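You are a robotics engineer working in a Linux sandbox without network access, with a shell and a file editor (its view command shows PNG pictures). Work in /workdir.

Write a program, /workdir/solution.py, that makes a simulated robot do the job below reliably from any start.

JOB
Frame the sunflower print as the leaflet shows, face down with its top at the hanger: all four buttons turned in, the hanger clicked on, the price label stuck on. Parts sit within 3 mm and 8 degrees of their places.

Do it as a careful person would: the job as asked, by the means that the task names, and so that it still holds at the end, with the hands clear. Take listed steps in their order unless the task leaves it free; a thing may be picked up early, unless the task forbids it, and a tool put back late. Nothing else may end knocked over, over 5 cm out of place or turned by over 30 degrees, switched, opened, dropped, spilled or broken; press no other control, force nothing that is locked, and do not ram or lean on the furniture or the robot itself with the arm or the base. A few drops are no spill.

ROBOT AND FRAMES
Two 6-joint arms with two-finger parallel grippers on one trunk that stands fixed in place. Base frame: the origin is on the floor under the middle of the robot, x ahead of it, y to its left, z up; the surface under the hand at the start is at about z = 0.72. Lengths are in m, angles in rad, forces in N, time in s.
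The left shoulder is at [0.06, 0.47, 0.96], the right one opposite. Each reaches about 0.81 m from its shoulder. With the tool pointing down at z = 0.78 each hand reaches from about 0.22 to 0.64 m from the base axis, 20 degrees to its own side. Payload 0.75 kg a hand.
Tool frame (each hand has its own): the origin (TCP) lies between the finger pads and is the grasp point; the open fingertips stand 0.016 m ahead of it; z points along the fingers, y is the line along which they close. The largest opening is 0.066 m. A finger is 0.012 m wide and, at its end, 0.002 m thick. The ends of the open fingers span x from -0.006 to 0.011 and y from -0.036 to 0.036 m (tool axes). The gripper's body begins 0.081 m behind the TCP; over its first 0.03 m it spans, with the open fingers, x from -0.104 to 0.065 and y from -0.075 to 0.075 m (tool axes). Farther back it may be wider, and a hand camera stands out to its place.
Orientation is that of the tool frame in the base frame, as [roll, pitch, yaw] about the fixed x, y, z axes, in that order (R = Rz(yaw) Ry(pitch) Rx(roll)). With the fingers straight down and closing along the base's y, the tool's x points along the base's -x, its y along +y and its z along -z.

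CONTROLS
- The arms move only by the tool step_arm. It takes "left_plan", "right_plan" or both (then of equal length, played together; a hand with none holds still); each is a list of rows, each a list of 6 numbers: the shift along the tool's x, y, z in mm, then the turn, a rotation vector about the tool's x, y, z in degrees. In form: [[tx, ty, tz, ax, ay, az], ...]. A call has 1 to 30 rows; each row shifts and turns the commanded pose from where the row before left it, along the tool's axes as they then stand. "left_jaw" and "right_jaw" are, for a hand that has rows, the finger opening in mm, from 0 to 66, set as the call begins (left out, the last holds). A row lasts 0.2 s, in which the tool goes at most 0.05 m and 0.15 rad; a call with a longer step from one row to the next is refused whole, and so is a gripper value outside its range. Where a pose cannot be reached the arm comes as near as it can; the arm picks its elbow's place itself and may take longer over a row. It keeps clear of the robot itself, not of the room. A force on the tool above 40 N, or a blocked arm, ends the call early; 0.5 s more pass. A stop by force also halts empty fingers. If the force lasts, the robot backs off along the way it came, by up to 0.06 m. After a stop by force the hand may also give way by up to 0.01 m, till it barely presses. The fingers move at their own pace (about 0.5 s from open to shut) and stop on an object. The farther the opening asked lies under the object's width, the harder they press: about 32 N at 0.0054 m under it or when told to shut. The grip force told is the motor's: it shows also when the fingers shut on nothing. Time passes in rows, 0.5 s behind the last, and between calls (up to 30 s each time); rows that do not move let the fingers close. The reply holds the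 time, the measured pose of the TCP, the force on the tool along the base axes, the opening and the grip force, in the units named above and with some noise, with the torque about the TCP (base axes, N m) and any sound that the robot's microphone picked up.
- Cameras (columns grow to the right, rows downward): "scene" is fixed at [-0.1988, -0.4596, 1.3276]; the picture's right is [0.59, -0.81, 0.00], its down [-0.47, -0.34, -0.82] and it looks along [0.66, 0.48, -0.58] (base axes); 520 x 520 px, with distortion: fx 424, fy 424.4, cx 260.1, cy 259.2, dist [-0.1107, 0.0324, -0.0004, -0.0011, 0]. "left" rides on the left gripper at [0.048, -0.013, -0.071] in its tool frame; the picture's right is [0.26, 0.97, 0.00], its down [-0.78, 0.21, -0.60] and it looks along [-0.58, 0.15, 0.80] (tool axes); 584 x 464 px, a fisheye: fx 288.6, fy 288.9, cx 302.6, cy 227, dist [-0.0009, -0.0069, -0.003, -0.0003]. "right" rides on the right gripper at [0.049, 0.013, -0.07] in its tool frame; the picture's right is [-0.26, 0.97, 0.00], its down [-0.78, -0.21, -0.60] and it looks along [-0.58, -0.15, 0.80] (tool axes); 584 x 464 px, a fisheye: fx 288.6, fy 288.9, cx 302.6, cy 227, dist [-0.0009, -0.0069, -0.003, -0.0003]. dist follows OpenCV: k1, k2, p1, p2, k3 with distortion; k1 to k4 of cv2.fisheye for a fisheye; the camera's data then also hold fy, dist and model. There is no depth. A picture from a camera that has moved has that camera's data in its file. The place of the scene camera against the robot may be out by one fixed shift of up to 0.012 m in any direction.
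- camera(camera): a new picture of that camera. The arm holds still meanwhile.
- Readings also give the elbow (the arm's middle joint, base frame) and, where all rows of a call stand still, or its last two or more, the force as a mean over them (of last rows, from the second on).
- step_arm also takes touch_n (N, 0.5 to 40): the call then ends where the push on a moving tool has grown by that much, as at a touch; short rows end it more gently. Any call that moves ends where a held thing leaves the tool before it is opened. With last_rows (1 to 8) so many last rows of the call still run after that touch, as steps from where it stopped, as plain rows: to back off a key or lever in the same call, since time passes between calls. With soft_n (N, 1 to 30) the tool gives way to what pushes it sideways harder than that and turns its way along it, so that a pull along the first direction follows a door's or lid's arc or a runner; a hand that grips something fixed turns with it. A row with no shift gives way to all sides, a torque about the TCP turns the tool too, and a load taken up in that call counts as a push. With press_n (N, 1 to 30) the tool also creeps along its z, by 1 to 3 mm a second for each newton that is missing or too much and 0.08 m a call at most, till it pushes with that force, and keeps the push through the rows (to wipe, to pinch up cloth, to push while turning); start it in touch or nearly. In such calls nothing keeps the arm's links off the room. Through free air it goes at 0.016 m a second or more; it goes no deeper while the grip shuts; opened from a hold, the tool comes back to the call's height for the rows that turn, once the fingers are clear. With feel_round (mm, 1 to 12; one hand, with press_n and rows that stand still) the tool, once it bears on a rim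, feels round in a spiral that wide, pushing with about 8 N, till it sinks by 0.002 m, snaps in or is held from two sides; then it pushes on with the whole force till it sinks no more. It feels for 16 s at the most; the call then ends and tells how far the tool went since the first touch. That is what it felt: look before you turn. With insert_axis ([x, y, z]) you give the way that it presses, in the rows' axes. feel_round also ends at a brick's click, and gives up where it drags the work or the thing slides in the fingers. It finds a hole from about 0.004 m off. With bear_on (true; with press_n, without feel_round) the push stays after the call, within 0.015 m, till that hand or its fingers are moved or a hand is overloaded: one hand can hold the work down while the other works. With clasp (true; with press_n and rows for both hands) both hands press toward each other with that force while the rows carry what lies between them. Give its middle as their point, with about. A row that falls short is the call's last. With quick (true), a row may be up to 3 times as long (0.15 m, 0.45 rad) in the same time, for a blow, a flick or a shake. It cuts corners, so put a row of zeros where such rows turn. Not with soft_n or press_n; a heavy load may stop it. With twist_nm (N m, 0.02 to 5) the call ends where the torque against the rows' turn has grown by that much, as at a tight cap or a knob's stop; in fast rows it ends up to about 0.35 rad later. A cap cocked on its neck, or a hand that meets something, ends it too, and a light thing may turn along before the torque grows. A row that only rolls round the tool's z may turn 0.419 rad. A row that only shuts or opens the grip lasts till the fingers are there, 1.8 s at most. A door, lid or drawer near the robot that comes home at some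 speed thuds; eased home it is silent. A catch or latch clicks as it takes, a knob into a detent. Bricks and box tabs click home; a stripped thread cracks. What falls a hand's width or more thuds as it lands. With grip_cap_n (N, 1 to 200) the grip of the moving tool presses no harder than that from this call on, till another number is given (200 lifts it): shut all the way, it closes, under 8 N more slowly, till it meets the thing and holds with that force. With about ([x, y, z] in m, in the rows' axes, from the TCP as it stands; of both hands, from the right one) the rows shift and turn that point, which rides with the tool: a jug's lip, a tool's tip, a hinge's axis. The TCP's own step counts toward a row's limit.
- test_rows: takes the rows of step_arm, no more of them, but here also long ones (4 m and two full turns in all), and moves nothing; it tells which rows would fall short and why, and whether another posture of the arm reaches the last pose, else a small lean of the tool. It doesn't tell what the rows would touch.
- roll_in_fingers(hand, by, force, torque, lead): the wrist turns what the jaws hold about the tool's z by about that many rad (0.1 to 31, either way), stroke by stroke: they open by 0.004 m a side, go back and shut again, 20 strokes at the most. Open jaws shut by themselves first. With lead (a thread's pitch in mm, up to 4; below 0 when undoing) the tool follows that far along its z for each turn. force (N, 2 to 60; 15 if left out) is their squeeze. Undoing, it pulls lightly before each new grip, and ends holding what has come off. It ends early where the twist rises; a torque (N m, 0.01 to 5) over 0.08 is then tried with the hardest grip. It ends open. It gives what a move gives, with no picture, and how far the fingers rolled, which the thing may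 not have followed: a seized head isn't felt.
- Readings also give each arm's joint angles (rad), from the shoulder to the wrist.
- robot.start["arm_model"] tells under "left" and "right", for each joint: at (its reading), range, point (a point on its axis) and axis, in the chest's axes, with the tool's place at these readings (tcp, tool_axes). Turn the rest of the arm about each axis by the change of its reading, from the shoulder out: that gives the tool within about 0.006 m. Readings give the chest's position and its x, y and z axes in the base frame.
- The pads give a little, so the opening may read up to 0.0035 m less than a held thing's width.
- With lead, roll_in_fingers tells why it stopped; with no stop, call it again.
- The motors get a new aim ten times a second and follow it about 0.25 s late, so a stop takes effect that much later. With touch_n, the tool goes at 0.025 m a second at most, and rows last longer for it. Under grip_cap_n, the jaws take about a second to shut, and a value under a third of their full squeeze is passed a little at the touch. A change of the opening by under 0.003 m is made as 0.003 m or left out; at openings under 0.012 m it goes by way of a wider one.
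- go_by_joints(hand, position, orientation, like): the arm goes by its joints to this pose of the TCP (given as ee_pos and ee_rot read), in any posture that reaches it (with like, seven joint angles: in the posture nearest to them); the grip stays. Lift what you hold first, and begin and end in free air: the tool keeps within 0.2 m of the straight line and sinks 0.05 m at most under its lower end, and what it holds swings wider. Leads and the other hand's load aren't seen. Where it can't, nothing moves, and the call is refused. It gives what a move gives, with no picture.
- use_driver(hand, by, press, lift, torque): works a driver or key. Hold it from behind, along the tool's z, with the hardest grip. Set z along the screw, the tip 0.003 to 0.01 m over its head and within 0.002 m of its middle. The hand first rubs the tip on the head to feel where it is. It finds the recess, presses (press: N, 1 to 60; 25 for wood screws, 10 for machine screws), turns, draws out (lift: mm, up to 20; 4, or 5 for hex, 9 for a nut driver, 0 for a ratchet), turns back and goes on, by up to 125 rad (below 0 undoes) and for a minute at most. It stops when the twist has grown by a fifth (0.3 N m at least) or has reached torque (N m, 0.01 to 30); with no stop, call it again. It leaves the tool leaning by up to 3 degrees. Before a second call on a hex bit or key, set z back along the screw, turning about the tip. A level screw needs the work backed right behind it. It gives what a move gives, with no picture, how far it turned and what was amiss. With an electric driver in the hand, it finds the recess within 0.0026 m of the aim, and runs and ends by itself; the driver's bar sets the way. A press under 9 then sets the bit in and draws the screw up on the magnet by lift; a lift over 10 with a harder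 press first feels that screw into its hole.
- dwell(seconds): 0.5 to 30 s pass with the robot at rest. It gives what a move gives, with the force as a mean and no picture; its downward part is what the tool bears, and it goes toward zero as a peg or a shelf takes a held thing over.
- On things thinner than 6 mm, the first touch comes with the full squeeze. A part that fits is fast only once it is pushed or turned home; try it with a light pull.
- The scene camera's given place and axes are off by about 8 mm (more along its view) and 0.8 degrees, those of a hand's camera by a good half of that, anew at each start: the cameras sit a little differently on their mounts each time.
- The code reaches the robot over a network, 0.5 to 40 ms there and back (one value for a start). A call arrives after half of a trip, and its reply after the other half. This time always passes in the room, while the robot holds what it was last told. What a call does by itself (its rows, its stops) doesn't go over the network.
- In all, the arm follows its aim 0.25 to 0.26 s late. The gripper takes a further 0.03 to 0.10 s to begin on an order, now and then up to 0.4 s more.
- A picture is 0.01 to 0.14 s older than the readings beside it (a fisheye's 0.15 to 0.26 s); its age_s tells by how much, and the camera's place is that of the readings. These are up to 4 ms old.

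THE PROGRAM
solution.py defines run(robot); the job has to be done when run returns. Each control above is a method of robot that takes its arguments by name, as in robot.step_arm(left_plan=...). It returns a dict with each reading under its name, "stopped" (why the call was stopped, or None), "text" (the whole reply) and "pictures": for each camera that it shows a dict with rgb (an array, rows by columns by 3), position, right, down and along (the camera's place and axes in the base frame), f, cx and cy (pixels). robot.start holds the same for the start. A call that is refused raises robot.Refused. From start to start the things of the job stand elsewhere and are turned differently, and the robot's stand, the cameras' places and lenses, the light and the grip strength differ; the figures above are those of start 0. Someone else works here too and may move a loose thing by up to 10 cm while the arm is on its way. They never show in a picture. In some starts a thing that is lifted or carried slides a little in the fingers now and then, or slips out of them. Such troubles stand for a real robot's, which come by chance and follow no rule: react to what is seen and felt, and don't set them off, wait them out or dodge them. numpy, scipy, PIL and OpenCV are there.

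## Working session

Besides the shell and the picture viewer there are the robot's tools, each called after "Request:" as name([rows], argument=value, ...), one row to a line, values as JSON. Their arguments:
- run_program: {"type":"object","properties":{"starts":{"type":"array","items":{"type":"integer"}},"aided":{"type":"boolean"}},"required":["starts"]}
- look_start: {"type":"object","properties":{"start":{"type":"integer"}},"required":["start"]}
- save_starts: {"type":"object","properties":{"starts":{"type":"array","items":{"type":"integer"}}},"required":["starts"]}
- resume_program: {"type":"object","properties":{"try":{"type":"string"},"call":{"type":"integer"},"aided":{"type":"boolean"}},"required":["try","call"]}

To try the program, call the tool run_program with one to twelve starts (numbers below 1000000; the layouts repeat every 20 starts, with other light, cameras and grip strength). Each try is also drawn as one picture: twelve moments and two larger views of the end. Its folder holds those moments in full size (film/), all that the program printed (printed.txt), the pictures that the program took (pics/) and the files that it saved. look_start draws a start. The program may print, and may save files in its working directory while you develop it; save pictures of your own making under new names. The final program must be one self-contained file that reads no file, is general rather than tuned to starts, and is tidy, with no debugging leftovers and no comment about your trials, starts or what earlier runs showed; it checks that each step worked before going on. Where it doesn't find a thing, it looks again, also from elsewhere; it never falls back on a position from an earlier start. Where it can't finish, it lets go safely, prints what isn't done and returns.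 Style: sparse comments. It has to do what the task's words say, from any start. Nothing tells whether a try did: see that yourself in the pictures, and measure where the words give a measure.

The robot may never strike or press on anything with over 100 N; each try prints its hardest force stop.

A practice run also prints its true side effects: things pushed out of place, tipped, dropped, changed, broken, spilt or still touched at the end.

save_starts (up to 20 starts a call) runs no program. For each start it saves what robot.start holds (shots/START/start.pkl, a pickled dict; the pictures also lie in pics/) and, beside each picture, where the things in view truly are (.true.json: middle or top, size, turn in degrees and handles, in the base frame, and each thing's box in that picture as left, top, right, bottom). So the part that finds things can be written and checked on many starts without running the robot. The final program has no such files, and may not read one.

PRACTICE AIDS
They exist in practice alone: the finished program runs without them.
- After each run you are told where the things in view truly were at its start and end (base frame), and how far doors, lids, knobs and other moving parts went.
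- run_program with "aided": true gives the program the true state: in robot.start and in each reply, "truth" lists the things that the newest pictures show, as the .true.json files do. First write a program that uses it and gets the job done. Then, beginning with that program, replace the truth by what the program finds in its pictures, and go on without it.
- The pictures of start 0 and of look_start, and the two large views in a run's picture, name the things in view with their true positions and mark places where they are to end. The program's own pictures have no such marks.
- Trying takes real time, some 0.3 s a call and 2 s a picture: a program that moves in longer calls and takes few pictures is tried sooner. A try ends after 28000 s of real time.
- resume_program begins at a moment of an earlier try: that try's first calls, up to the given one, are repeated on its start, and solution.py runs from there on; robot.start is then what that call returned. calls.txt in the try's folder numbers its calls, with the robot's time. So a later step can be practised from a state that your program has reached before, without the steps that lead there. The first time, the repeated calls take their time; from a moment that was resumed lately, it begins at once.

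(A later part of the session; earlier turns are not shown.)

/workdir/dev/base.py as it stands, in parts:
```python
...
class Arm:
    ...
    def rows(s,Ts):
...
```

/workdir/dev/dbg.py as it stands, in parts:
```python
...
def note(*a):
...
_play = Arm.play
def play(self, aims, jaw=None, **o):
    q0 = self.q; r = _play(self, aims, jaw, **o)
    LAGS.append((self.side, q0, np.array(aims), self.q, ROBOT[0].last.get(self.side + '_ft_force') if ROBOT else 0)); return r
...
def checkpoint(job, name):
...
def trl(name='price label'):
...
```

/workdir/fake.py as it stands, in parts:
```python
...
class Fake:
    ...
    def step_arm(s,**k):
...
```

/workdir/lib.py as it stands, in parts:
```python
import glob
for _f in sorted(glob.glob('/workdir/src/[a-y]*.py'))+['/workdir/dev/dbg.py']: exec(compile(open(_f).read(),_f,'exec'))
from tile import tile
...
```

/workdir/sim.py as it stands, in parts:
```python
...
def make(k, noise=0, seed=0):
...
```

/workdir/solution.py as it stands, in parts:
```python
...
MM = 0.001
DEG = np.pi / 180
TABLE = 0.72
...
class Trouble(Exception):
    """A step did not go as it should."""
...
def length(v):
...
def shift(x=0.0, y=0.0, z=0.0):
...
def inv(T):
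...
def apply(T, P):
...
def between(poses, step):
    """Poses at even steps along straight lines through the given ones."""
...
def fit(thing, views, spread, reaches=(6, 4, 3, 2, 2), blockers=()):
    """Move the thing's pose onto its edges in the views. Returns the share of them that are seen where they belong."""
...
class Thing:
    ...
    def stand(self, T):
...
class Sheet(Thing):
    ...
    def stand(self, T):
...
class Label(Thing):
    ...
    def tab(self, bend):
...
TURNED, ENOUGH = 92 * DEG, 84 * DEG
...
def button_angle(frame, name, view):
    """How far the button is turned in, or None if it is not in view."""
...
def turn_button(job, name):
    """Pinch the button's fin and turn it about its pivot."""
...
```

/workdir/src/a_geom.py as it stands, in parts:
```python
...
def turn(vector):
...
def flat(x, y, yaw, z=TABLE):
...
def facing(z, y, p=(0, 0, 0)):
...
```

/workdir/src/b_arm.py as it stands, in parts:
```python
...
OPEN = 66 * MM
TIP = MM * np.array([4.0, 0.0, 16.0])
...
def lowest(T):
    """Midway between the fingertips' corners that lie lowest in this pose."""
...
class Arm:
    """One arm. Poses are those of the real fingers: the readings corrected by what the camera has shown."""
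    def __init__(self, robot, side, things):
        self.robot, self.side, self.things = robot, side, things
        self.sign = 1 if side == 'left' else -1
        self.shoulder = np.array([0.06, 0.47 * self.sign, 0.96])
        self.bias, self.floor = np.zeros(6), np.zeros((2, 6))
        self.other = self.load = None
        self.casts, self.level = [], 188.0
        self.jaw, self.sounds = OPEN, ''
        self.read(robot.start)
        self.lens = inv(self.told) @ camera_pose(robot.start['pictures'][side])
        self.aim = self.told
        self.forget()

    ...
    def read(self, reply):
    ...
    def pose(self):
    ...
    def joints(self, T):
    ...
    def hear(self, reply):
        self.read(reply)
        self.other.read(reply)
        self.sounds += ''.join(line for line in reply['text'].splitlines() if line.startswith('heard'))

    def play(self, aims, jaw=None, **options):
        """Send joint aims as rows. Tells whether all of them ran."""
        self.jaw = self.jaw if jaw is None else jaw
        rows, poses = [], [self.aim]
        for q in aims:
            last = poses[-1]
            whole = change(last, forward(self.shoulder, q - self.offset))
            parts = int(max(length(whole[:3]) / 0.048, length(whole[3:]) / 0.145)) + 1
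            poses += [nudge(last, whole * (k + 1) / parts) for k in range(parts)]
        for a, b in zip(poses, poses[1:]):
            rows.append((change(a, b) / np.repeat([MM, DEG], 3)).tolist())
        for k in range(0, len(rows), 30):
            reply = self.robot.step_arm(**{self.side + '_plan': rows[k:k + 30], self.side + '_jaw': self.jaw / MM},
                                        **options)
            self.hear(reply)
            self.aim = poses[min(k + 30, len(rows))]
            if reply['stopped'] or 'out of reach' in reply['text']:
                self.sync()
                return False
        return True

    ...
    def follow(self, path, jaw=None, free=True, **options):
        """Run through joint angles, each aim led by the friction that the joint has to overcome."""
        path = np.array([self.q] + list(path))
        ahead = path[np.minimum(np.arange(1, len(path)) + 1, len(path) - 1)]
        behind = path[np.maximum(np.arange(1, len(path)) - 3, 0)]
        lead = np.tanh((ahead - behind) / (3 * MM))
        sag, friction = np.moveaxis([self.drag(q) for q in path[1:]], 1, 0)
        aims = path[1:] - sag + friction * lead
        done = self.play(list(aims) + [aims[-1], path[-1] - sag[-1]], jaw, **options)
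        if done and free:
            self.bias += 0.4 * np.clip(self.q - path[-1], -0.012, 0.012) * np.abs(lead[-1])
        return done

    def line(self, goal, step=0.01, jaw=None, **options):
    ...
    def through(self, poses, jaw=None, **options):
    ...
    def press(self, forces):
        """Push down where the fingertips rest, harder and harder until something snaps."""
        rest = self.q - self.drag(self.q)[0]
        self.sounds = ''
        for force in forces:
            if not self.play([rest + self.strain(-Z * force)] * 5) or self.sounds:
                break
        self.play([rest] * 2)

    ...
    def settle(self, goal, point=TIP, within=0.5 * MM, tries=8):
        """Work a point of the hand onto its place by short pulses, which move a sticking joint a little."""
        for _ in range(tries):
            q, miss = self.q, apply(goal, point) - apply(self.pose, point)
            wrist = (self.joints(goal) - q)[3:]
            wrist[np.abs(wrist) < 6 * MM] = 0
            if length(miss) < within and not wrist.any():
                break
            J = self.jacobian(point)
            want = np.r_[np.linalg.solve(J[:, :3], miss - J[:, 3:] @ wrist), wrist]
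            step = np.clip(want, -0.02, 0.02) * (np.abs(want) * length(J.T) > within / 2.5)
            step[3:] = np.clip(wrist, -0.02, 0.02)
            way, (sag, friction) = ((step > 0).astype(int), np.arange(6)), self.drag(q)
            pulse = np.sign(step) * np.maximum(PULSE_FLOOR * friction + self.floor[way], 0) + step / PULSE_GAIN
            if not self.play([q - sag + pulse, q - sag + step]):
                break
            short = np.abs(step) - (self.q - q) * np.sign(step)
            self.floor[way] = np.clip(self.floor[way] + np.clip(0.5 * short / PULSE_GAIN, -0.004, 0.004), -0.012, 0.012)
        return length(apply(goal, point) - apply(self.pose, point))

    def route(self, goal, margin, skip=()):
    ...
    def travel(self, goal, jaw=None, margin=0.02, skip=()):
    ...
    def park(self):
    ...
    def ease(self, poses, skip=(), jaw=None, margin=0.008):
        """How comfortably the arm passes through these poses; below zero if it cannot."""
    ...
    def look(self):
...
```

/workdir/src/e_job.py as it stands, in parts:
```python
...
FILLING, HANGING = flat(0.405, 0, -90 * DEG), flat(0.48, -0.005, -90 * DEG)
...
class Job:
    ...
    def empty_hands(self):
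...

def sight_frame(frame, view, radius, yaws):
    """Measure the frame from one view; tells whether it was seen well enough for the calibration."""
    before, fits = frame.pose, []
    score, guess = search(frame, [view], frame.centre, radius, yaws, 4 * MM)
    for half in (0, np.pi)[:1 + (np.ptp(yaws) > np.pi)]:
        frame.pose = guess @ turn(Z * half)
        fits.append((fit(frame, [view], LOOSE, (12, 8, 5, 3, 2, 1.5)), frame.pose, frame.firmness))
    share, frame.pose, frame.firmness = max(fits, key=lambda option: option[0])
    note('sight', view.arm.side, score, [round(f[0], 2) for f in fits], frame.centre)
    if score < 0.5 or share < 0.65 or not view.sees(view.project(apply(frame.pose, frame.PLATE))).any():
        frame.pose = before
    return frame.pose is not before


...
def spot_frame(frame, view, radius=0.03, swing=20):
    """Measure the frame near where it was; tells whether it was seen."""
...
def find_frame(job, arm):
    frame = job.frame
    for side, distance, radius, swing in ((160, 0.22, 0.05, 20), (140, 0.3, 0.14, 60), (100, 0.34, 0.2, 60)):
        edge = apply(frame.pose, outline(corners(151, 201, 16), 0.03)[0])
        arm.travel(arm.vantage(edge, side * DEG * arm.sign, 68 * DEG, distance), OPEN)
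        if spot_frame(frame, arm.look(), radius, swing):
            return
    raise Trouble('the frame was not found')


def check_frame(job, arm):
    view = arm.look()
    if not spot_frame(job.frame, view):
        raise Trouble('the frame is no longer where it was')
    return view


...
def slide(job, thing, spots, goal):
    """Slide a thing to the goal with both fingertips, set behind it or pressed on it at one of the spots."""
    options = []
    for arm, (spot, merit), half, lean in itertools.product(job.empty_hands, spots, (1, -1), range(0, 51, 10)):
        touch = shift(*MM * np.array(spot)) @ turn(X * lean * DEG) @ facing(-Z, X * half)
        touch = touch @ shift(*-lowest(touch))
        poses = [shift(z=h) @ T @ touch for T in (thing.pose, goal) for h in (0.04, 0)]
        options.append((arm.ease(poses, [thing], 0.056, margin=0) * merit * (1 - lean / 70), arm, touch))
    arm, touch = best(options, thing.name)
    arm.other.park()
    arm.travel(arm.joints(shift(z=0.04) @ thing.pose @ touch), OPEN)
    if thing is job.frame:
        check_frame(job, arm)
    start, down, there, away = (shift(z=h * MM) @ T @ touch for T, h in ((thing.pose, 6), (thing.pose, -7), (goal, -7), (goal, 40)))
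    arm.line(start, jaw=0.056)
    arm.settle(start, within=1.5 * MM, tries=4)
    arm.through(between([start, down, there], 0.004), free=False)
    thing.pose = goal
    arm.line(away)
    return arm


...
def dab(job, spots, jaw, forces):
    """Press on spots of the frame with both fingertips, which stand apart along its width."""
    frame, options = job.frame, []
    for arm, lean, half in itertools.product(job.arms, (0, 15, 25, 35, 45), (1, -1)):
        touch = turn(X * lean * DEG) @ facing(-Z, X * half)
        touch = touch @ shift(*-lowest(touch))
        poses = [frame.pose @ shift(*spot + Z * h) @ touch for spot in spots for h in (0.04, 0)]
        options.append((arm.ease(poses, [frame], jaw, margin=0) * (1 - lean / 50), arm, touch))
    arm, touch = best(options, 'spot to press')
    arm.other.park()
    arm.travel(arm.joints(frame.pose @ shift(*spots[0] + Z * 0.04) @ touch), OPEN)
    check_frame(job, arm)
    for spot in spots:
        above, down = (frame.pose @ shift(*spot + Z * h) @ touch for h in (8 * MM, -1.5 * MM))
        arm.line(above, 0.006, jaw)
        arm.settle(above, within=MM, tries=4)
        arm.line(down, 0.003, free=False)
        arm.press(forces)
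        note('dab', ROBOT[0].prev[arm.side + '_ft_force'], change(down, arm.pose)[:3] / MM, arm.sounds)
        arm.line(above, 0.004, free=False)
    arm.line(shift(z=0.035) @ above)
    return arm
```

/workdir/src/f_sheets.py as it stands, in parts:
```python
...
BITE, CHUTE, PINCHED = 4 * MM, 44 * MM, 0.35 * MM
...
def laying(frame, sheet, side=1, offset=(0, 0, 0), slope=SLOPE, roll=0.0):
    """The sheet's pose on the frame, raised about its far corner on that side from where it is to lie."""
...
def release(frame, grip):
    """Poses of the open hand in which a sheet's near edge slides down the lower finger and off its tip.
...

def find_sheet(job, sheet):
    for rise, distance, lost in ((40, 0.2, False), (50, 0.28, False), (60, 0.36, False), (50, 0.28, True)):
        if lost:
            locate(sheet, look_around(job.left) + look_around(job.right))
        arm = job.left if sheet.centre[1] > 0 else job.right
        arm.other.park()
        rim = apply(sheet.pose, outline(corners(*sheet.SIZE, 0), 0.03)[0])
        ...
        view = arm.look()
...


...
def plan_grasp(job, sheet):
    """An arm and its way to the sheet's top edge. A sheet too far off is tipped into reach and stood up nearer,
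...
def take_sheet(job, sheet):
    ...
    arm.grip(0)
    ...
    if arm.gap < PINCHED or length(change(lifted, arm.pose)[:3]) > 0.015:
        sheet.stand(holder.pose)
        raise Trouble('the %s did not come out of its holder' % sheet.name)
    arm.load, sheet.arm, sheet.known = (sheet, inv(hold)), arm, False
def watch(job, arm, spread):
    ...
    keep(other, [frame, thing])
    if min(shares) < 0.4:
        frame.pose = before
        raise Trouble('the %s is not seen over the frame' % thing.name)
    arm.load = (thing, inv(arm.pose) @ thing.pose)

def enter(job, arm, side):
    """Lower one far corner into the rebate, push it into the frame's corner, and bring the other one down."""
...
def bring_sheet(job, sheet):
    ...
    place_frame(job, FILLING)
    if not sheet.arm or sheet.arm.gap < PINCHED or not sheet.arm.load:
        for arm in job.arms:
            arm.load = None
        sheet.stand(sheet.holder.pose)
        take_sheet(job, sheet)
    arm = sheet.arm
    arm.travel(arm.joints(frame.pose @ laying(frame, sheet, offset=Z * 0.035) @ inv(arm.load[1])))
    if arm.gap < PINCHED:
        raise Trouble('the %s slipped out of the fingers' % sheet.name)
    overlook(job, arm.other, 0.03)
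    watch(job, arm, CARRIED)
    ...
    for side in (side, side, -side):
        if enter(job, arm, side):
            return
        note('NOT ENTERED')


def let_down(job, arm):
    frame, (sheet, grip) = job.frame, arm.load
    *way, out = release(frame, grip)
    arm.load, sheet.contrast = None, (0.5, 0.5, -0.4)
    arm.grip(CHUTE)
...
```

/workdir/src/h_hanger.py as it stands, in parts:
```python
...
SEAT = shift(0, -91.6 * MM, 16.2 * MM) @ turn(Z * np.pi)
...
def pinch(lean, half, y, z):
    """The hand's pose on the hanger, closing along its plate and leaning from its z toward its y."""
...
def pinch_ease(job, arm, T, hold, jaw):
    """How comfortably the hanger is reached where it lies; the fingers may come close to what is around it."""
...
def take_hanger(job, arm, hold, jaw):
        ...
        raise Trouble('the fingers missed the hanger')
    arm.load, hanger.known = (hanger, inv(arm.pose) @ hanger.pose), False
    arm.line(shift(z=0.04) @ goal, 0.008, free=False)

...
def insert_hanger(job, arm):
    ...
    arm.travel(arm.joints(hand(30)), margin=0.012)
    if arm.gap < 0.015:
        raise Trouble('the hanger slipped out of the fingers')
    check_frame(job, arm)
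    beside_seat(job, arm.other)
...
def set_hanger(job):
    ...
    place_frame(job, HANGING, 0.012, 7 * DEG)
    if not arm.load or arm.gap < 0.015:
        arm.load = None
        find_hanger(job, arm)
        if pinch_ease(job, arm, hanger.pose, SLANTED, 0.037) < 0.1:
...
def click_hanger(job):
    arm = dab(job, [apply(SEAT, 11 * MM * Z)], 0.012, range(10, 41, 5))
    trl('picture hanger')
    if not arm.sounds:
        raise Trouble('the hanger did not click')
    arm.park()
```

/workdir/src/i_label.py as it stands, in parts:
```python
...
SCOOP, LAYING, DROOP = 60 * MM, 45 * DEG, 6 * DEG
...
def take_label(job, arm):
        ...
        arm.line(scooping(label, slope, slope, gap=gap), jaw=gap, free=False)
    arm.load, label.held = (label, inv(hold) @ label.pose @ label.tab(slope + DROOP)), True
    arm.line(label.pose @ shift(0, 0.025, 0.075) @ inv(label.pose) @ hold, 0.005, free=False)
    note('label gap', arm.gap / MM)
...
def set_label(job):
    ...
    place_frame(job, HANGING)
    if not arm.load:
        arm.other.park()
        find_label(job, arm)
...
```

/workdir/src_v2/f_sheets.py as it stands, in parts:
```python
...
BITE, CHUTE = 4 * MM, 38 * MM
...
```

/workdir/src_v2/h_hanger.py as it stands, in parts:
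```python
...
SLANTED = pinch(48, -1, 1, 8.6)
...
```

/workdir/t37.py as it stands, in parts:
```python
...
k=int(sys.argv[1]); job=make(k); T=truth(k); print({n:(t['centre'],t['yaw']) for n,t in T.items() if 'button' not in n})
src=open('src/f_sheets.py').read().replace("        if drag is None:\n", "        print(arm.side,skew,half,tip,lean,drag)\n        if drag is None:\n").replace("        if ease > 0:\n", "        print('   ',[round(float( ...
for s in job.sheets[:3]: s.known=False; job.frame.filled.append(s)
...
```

```bash
cd /workdir && python - <<'E'
def sub(path, old, new):
    s=open(path).read(); assert s.count(old)==1, (path, old, s.count(old)); open(path,'w').write(s.replace(old,new))
p='src/b_arm.py'
sub(p,"self.jaw, self.sounds = OPEN, ''","self.jaw, self.snapped = OPEN, False")
sub(p,"        self.sounds += ''.join(line for line in reply['text'].splitlines() if line.startswith('heard'))\n",
      "        self.snapped |= any(line.startswith('heard') and 'snap' in line for line in reply['text'].splitlines())\n")
sub(p,"        self.sounds = ''\n","")
sub(p,"* 5) or self.sounds:","* 5) or self.snapped:")
sub(p,'''            reply = self.robot.step_arm(**{self.side + '_plan': rows[k:k + 30], self.side + '_jaw': self.jaw / MM},
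                                        **options)
''','''            try:
                reply = self.robot.step_arm(**{self.side + '_plan': rows[k:k + 30], self.side + '_jaw': self.jaw / MM})
            except self.robot.Refused as refusal:
                raise Trouble('the %s arm refused a move: %s' % (self.side, refusal)) from refusal
''')
s=open(p).read().replace(', **options','')
s=s.replace('''def line(self, goal, step=0.01, jaw=None):
        return self.through(between([self.pose, goal], step), jaw)''','''def line(self, goal, step=0.01, jaw=None, free=True):
        return self.through(between([self.pose, goal], step), jaw, free)''')
s=s.replace('def through(self, poses, jaw=None):','def through(self, poses, jaw=None, free=True):').replace('return self.follow(path, jaw)','return self.follow(path, jaw, free)')
s=s.replace('''        """Run through joint angles, each aim led by the friction that the joint has to overcome."""''','''        """Run through joint angles, each aim led by the friction that the joint has to overcome.
        Moves through free air also refine the estimate of the sag."""''')
open(p,'w').write(s)
sub('src/e_job.py',"/ MM, arm.sounds)","/ MM, arm.snapped)")
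p='src/f_sheets.py'
sub(p,'''    if min(shares) < 0.4:
        frame.pose = before
        raise Trouble('the %s is not seen over the frame' % thing.name)
''','''    if shares[0] < 0.4:
        frame.pose = before
        raise Trouble('the frame is no longer where it was')
    if shares[1] < 0.4:
        arm.load = arm.load if arm.gap > PINCHED else None
        raise Trouble('the %s is not seen in the hand' % thing.name)
''')
sub(p,'''    if not sheet.arm or sheet.arm.gap < PINCHED or not sheet.arm.load:
        for arm in job.arms:
            arm.load = None
        sheet.stand(sheet.holder.pose)
        take_sheet(job, sheet)
''','''    if not (sheet.arm and sheet.arm.load):
        take_sheet(job, sheet)
''')
sub(p,'''    if arm.gap < PINCHED:
        raise Trouble('the %s slipped out of the fingers' % sheet.name)
''','')
sub(p,'''        if enter(job, arm, side):
            return
        note('NOT ENTERED')
''','''        try:
            if enter(job, arm, side):
                return
            note('NOT ENTERED')
        except Trouble:
            if arm.load:
                raise
            return withdraw(job)
''')
sub(p,'''def find_sheet(job, sheet):
''','''def find_sheet(job, sheet):
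    sheet.stand(sheet.holder.pose)
''')
sub(p,'''        sheet.stand(holder.pose)
        raise Trouble('the %s did not come''','''        raise Trouble('the %s did not come''')
p='src/h_hanger.py'
sub(p,'''    if arm.gap < 0.015:
        raise Trouble('the hanger slipped out of the fingers')
''','')
sub(p,'''    if not arm.load or arm.gap < 0.015:
        arm.load = None
''','''    if not arm.load:
''')
sub(p,'''    arm = dab(job, [apply(SEAT, 11 * MM * Z)], 0.012, range(10, 41, 5))
    trl('picture hanger')
    if not arm.sounds:
        raise Trouble('the hanger did not click')
    arm.park()
''','''    dab(job, [apply(SEAT, 11 * MM * Z)], 0.012, range(10, 46, 5)).park()
    trl('picture hanger')
    if not any(arm.snapped for arm in job.arms):
        raise Trouble('the hanger did not click')
''')
p='src/e_job.py'
sub(p,'''def sight_frame(''','''def withdraw(job):
    """Back both hands out of the work, empty ones with open fingers, and take them aside."""
    for arm in job.arms:
        if arm.pose[2, 3] < TABLE + 0.2:
            with suppress(Trouble):
                if not arm.load:
                    arm.grip(min(arm.gap + 0.015, OPEN))
                arm.line(shift(z=0.03) @ arm.pose @ shift(z=0 if arm.load else -0.02), free=False)
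    for arm in job.arms:
        with suppress(Trouble):
            arm.park()


def sight_frame(''')
E
cat > src/z_run.py <<'E'


# ---------------------------------------------------------------- the whole job

def attempt(job, step, *things):
    """Do a step. If it goes wrong, draw back, look where the frame is now, and do it again."""
    for tries_left in (3, 2, 1, 0):
        try:
            return step(job, *things)
        except Trouble as trouble:
            note('TROUBLE', step.__name__, trouble)
            if not tries_left:
                raise
            print('Trying again, since %s.' % trouble)
        withdraw(job)
        if job.frame.known:
            with suppress(Trouble):
                find_frame(job, job.empty_hands[0])


def look_over(job):
    """Look at the finished frame with each camera, and see to any button that does not show as turned in."""
    frame, hanger, doubtful, hung = job.frame, job.hanger, list(job.buttons), False
    for arm in job.arms:
        view = find_frame(job, arm)
        arm.park()
        hanger.pose = frame.pose @ SEAT
        hung |= fit(hanger, [view], np.repeat([MM, 0.02], 3)) > 0.3
        note('hung', hung, fit(hanger, [view], np.repeat([MM, 0.02], 3)))
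        for button in doubtful[:]:
            with suppress(Trouble):
                if button_angle(frame, button, view) > ENOUGH - 2 * DEG:
                    doubtful.remove(button)
    for button in doubtful:
        turn_button(job, button)
    if not hung:
        raise Trouble('the hanger is not seen on the frame')


def let_go(job):
    """Lower whatever is held until it rests, open the fingers and take the hands aside."""
    for arm in job.arms:
        if arm.load:
            with suppress(Trouble):
                thing, grip = arm.load
                if thing in job.sheets:
                    arm.travel(arm.joints(job.frame.pose @ laying(job.frame, thing, offset=Z * 0.035) @ inv(grip)))
                    arm.line(shift(z=-0.032) @ arm.pose, free=False)
                    let_down(job, arm)
                else:
                    arm.travel(arm.joints(shift(z=0.03) @ thing.source))
                    arm.line(thing.source, free=False)
            arm.load = None
    withdraw(job)


def run(robot):
    job = Job(robot)
    steps = [('finding the parts', survey), ('squaring the frame', place_frame, FILLING, 0.012, 5 * DEG)]
    for sheet in job.sheets:
        laid = 'laying in the ' + sheet.name
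        steps += [(laid, bring_sheet, sheet), (laid, seat_sheet, sheet), ('tidying up', put_back, sheet)]
    steps += [('turning in the ' + button.name, turn_button, button) for button in job.buttons]
    steps += [('clicking on the hanger', step) for step in (set_hanger, click_hanger)]
    steps += [('sticking on the label', step) for step in (set_label, press_label)]
    steps += [('the last check', look_over)]
    for k, (_, step, *things) in enumerate(steps):
        try:
            attempt(job, step, *things)
            checkpoint(job, 'step%d' % k)
        except Trouble as trouble:
            if step is put_back:
                print('Going on, though %s.' % trouble)
                withdraw(job)
                continue
            let_go(job)
            print('Stopped, since %s. Not done: %s.' % (trouble, ', '.join(dict.fromkeys(s[0] for s in steps[k:]))))
            return
    print('The print is framed.')
E
python - <<'E'
def sub(path, old, new):
    s=open(path).read(); assert s.count(old)==1, (path, old, s.count(old)); open(path,'w').write(s.replace(old,new))
sub('/workdir/src/e_job.py','''        if spot_frame(frame, arm.look(), radius, swing):
            return
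''','''        view = arm.look()
        if spot_frame(frame, view, radius, swing):
            return view
''')
sub('/workdir/src/h_hanger.py','''    arm.load, hanger.known = (hanger, inv(arm.pose) @ hanger.pose), False
''','''    arm.load, arm.source, hanger.known = (hanger, inv(arm.pose) @ hanger.pose), goal, False
''')
sub('/workdir/src/i_label.py','''    arm.load, label.held = (label, inv(hold) @ label.pose @ label.tab(slope + DROOP)), True
''','''    arm.load, arm.source, label.held = (label, inv(hold) @ label.pose @ label.tab(slope + DROOP)), hold, True
''')
sub('/workdir/src/b_arm.py','self.other = self.load = None','self.other = self.load = self.source = None')
s=open('/workdir/src/z_run.py').read().replace('thing.source','arm.source'); open('/workdir/src/z_run.py','w').write(s)
s=open('/workdir/dev/dbg.py').read()
s=s.replace("def play(self, aims, jaw=None, **o):\n    q0 = self.q; r = _play(self, aims, jaw, **o)","def play(self, aims, jaw=None):\n    q0 = self.q; r = _play(self, aims, jaw)")
s+='''_settle = Arm.settle
def settle(self, goal, point=TIP, **k):
    _settle(self, goal, point, **k); note('settle', length(apply(goal, point) - apply(self.pose, point)) / MM)
Arm.settle = settle
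import traceback
'''
open('/workdir/dev/dbg.py','w').write(s)
sub('/workdir/src/b_arm.py',"        return length(apply(goal, point) - apply(self.pose, point))\n","")
E
cat > dev/full.py <<'E'
_run = run
@experiment
def run(robot):
    _run(robot)
    note('END')
E
cat > strip.py <<'E'
import ast, glob, sys
text = ''.join(open(f).read() for f in sorted(glob.glob('/workdir/src/[a-z]*.py')))
drop = set()
for node in ast.walk(ast.parse(text)):
    if isinstance(node, ast.Expr) and isinstance(node.value, ast.Call) and getattr(node.value.func, 'id', '') in ('note', 'keep', 'tr', 'trh', 'trl', 'checkpoint'):
        drop |= set(range(node.lineno - 1, node.end_lineno))
open('/workdir/solution.py', 'w').write(''.join(l for k, l in enumerate(text.splitlines(True)) if k not in drop))
E
cat > build.sh <<'E'
#!/bin/bash
# build.sh [experiment]
cd /workdir
if [ -n "$1" ]; then cat src/[a-z]*.py dev/dbg.py dev/$1.py > solution.py; else python strip.py; fi
python -m py_compile solution.py
E
sed -i 's/\[a-y\]/[a-z]/' lib.py; ./build.sh && python -m pyflakes solution.py 2>&1 | head; wc solution.py; cat fake.py | head -60
```

```text
python3.13: No module named pyflakes
 1930 11403 86300 solution.py
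from lib import *
class Fake:
    class Refused(Exception): pass
    def __init__(s,k):
        s.start=pickle.load(open(f'/workdir/shots/{k}/start.pkl','rb')); s.T={n:pose(Rotation.from_euler('xyz',s.start[n+'_ee_rot']).as_matrix(),s.start[n+'_ee_pos']) for n in ('left','right')}; s.rows=0; s.gap={'left':.066,'right':.066}
    def reply(s):
        r={'stopped':None,'text':''}
        for n,T in s.T.items(): r.update({n+'_ee_pos':T[:3,3],n+'_ee_rot':Rotation.from_matrix(T[:3,:3]).as_euler('xyz'),n+'_finger_gap':s.gap[n],n+'_ft_force':[0,0,0]})
        return r
    def go_by_joints(s,**k): return s.reply()
    def step_arm(s,**k):
        for n in s.T:
            for row in k.get(n+'_plan',[]): s.T[n]=nudge(s.T[n],np.array(row)*np.repeat([MM,DEG],3)); s.rows+=1
            if n+'_jaw' in k: s.gap[n]=k[n+'_jaw']*MM
        return s.reply()
```

```bash
cd /workdir && cat > t43.py <<'E'
from sim import *
import sys, lib, sim, fake
LOG=[]
def nt(*a): LOG.append(a)
for m in (lib,sim,fake): m.note=nt
for k in map(int,sys.argv[1:]):
    job=make(k); out=[]
    if k==14: job.leaflet.stand(flat(0.85,0,-90*DEG))
    for s in job.sheets:
        LOG.clear()
        try: arm,hold,way,drag=plan_grasp(job,s)
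        except Trouble: out.append('FAIL'); continue
        o=max((l for l in LOG if l[0]=='option'),key=lambda l:10*l[7]-l[4]-l[6]/4-abs(l[2])/2)
        up=min(apply(T,TIP+Y*sg*CHUTE/2)[2] for T in release(job.frame,inv(hold))[-2:] for sg in [-np.sign(inv(hold)[1,2])])-TABLE
        out.append('%s%s e%.2f up%.0f'%(o[1][0],o[2:7],o[7],up/MM))
        s.known=False; job.frame.filled.append(s)
        if drag<0.028: continue
        holder=s.holder; home=holder.pose; holder.pose=holder.pose@shift(y=-drag); r=[]
        for spot,merit in [((0, -42, 19), 1), ((0, 16, 22), 0.6), ((0, -18, 22), 0.4)]:
            e=[]
            for half, lean in itertools.product((1, -1), range(0, 51, 10)):
                touch = shift(*MM * np.array(spot)) @ turn(X * lean * DEG) @ facing(-Z, X * half); touch = touch @ shift(*-lowest(touch))
                poses = [shift(z=h) @ T @ touch for T in (holder.pose, home@shift(y=-0.014)) for h in (0.04, 0)]
                e.append((round(float(arm.ease(poses,[holder],0.056,margin=0)*merit*(1-lean/70)),2),lean))
            r.append(max(e))
        out.append(str(r)); holder.pose=home
    job.frame.pose=HANGING; arm=job.left; h=job.hanger
    out.append('slant %.2f top %.2f'%(pinch_ease(job,arm,h.pose,SLANTED,0.037), max(pinch_ease(job,arm,h.pose,pinch(90,hf,-2.5,.75),0.055) for hf in (1,-1))))
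    print(k,' | '.join(out),flush=True)
E
nproc; for g in "0 1 2 3 4" "5 6 7 8 9" "10 11 12 13 14" "15 16 17 18 19"; do python t43.py $g > v/o_${g// /_}.txt 2>&1 & done; wait; cat v/o_*.txt | sort -n; rm v/o_*.txt
```

```text
2
0 l(0, 1, 0, 0, 0) e0.40 up40 | r(0, -1, 0, 0, 0) e0.40 up40 | l(0, 1, 3, 6, 6) e0.33 up39 | r(0, -1, 0, 0, 0) e0.39 up39 | slant 0.52 top 0.56
1 l(0, 1, 0, 0, 0) e0.40 up40 | r(0, -1, 0, 0, 0) e0.40 up40 | l(0, 1, 0, 0, 0) e0.39 up39 | r(0, -1, 0, 0, 0) e0.39 up39 | slant -1.00 top 0.39
2 l(0, 1, 0, 0, 0) e0.40 up40 | r(0, -1, 0, 0, 0) e0.40 up40 | l(0, 1, 0, 0, 0) e0.39 up39 | r(0, -1, 0, 0, 0) e0.39 up39 | slant 0.18 top 0.45
3 l(0, 1, 0, 0, 0) e0.40 up40 | r(0, -1, 0, 0, 0) e0.40 up40 | l(0, 1, 0, 0, 0) e0.36 up39 | r(0, -1, 3, 3, 0) e0.38 up39 | slant -1.00 top 0.45
4 l(0, 1, 0, 0, 0) e0.40 up40 | r(0, -1, 0, 0, 0) e0.40 up40 | l(0, 1, 0, 0, 0) e0.39 up39 | r(0, -1, 6, 12, 24) e0.39 up39 | slant -0.00 top 0.41
5 l(0, 1, 0, 0, 0) e0.40 up40 | r(0, -1, 0, 0, 0) e0.40 up40 | l(0, 1, 0, 0, 0) e0.39 up39 | r(0, -1, 0, 0, 0) e0.39 up39 | slant 0.19 top 0.44
6 l(0, 1, 0, 0, 0) e0.40 up40 | r(0, -1, 0, 0, 0) e0.40 up40 | l(0, 1, 0, 0, 0) e0.39 up39 | r(0, -1, 0, 0, 0) e0.39 up39 | slant 0.41 top 0.48
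7 l(0, 1, 0, 0, 0) e0.40 up40 | r(0, -1, 0, 0, 0) e0.40 up40 | l(0, -1, 3, 6, 6) e0.33 up39 | r(-15, 1, 18, 30, 90) e0.32 up45 | [(0.13, 30), (-0.0, 50), (0.02, 50)] | slant 0.17 top 0.32
8 l(0, 1, 0, 0, 0) e0.40 up40 | r(0, -1, 0, 0, 0) e0.40 up40 | l(0, 1, 9, 15, 36) e0.37 up39 | [(0.43, 10), (0.18, 20), (0.16, 20)] | r(0, -1, 0, 0, 0) e0.39 up39 | slant 0.16 top 0.51
9 l(0, 1, 0, 0, 0) e0.40 up40 | r(0, -1, 0, 0, 0) e0.40 up40 | l(0, 1, 0, 0, 0) e0.39 up39 | r(-15, 1, 12, 21, 60) e0.32 up45 | [(0.24, 20), (0.08, 40), (0.09, 30)] | slant -0.04 top 0.31
10 l(0, 1, 0, 0, 0) e0.40 up40 | r(0, -1, 0, 0, 0) e0.40 up40 | l(0, 1, 3, 3, 0) e0.39 up39 | r(0, -1, 3, 3, 0) e0.39 up39 | slant 0.28 top 0.46
11 l(0, 1, 0, 0, 0) e0.40 up40 | r(0, -1, 0, 0, 0) e0.40 up40 | l(0, 1, 0, 0, 0) e0.39 up39 | r(0, 1, 9, 12, 30) e0.34 up39 | [(0.27, 10), (0.15, 30), (0.16, 20)] | slant 0.32 top 0.54
12 l(0, 1, 0, 0, 0) e0.40 up40 | r(0, -1, 0, 0, 0) e0.40 up40 | l(0, 1, 0, 0, 0) e0.39 up39 | r(0, 1, 15, 27, 78) e0.26 up39 | [(-0.0, 20), (-0.0, 30), (-0.0, 30)] | slant 0.34 top 0.55
13 l(0, 1, 0, 0, 0) e0.40 up40 | r(0, -1, 0, 0, 0) e0.40 up40 | l(0, 1, 0, 0, 0) e0.39 up39 | r(0, -1, 12, 21, 60) e0.34 up39 | [(0.33, 20), (0.15, 30), (0.13, 20)] | slant 0.19 top 0.41
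14 l(0, 1, 0, 0, 0) e0.40 up40 | r(0, -1, 0, 0, 0) e0.40 up40 | l(0, 1, 12, 18, 48) e0.37 up39 | [(0.41, 20), (0.17, 30), (0.15, 20)] | r(-15, 1, 18, 30, 84) e0.32 up45 | [(0.18, 30), (0.04, 50), (0.08, 30)] | slant 0.27 top 0.41
15 l(0, 1, 0, 0, 0) e0.40 up40 | r(0, -1, 0, 0, 0) e0.40 up40 | l(0, 1, 0, 0, 0) e0.39 up39 | r(0, 1, 18, 33, 96) e0.20 up39 | [(0.1, 20), (-0.17, 50), (-0.0, 30)] | slant 0.24 top 0.25
16 l(0, 1, 0, 0, 0) e0.40 up40 | r(0, -1, 0, 0, 0) e0.40 up40 | l(0, 1, 0, 0, 0) e0.39 up39 | r(0, -1, 3, 6, 0) e0.39 up39 | slant 0.11 top 0.58
17 l(0, 1, 0, 0, 0) e0.40 up40 | r(0, -1, 0, 0, 0) e0.40 up40 | l(0, 1, 0, 0, 0) e0.39 up39 | r(-15, 1, 6, 12, 30) e0.32 up45 | [(0.3, 20), (-0.0, 50), (0.09, 30)] | slant -1.00 top 0.54
18 l(0, 1, 0, 0, 0) e0.40 up40 | r(0, -1, 0, 0, 0) e0.40 up40 | l(0, 1, 0, 0, 0) e0.39 up39 | r(0, -1, 0, 0, 0) e0.38 up39 | slant 0.21 top 0.22
19 l(0, 1, 0, 0, 0) e0.40 up40 | r(0, -1, 0, 0, 0) e0.40 up40 | l(0, 1, 0, 0, 0) e0.39 up39 | r(-15, 1, 3, 6, 6) e0.32 up45 | slant 0.47 top 0.55
```

```bash
cd /workdir && sed -i 's/arm.ease(poses, \[thing\], 0.056, margin=0) \* merit/arm.ease(poses, [thing], 0.056, margin=-4 * MM) * merit/' src/e_job.py && python t43.py 12 && ./build.sh full
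```

```text
12 l(0, 1, 0, 0, 0) e0.40 up40 | r(0, -1, 0, 0, 0) e0.40 up40 | l(0, 1, 0, 0, 0) e0.39 up39 | r(0, 1, 15, 27, 78) e0.26 up39 | [(-0.0, 20), (-0.0, 30), (-0.0, 30)] | slant 0.34 top 0.55
```

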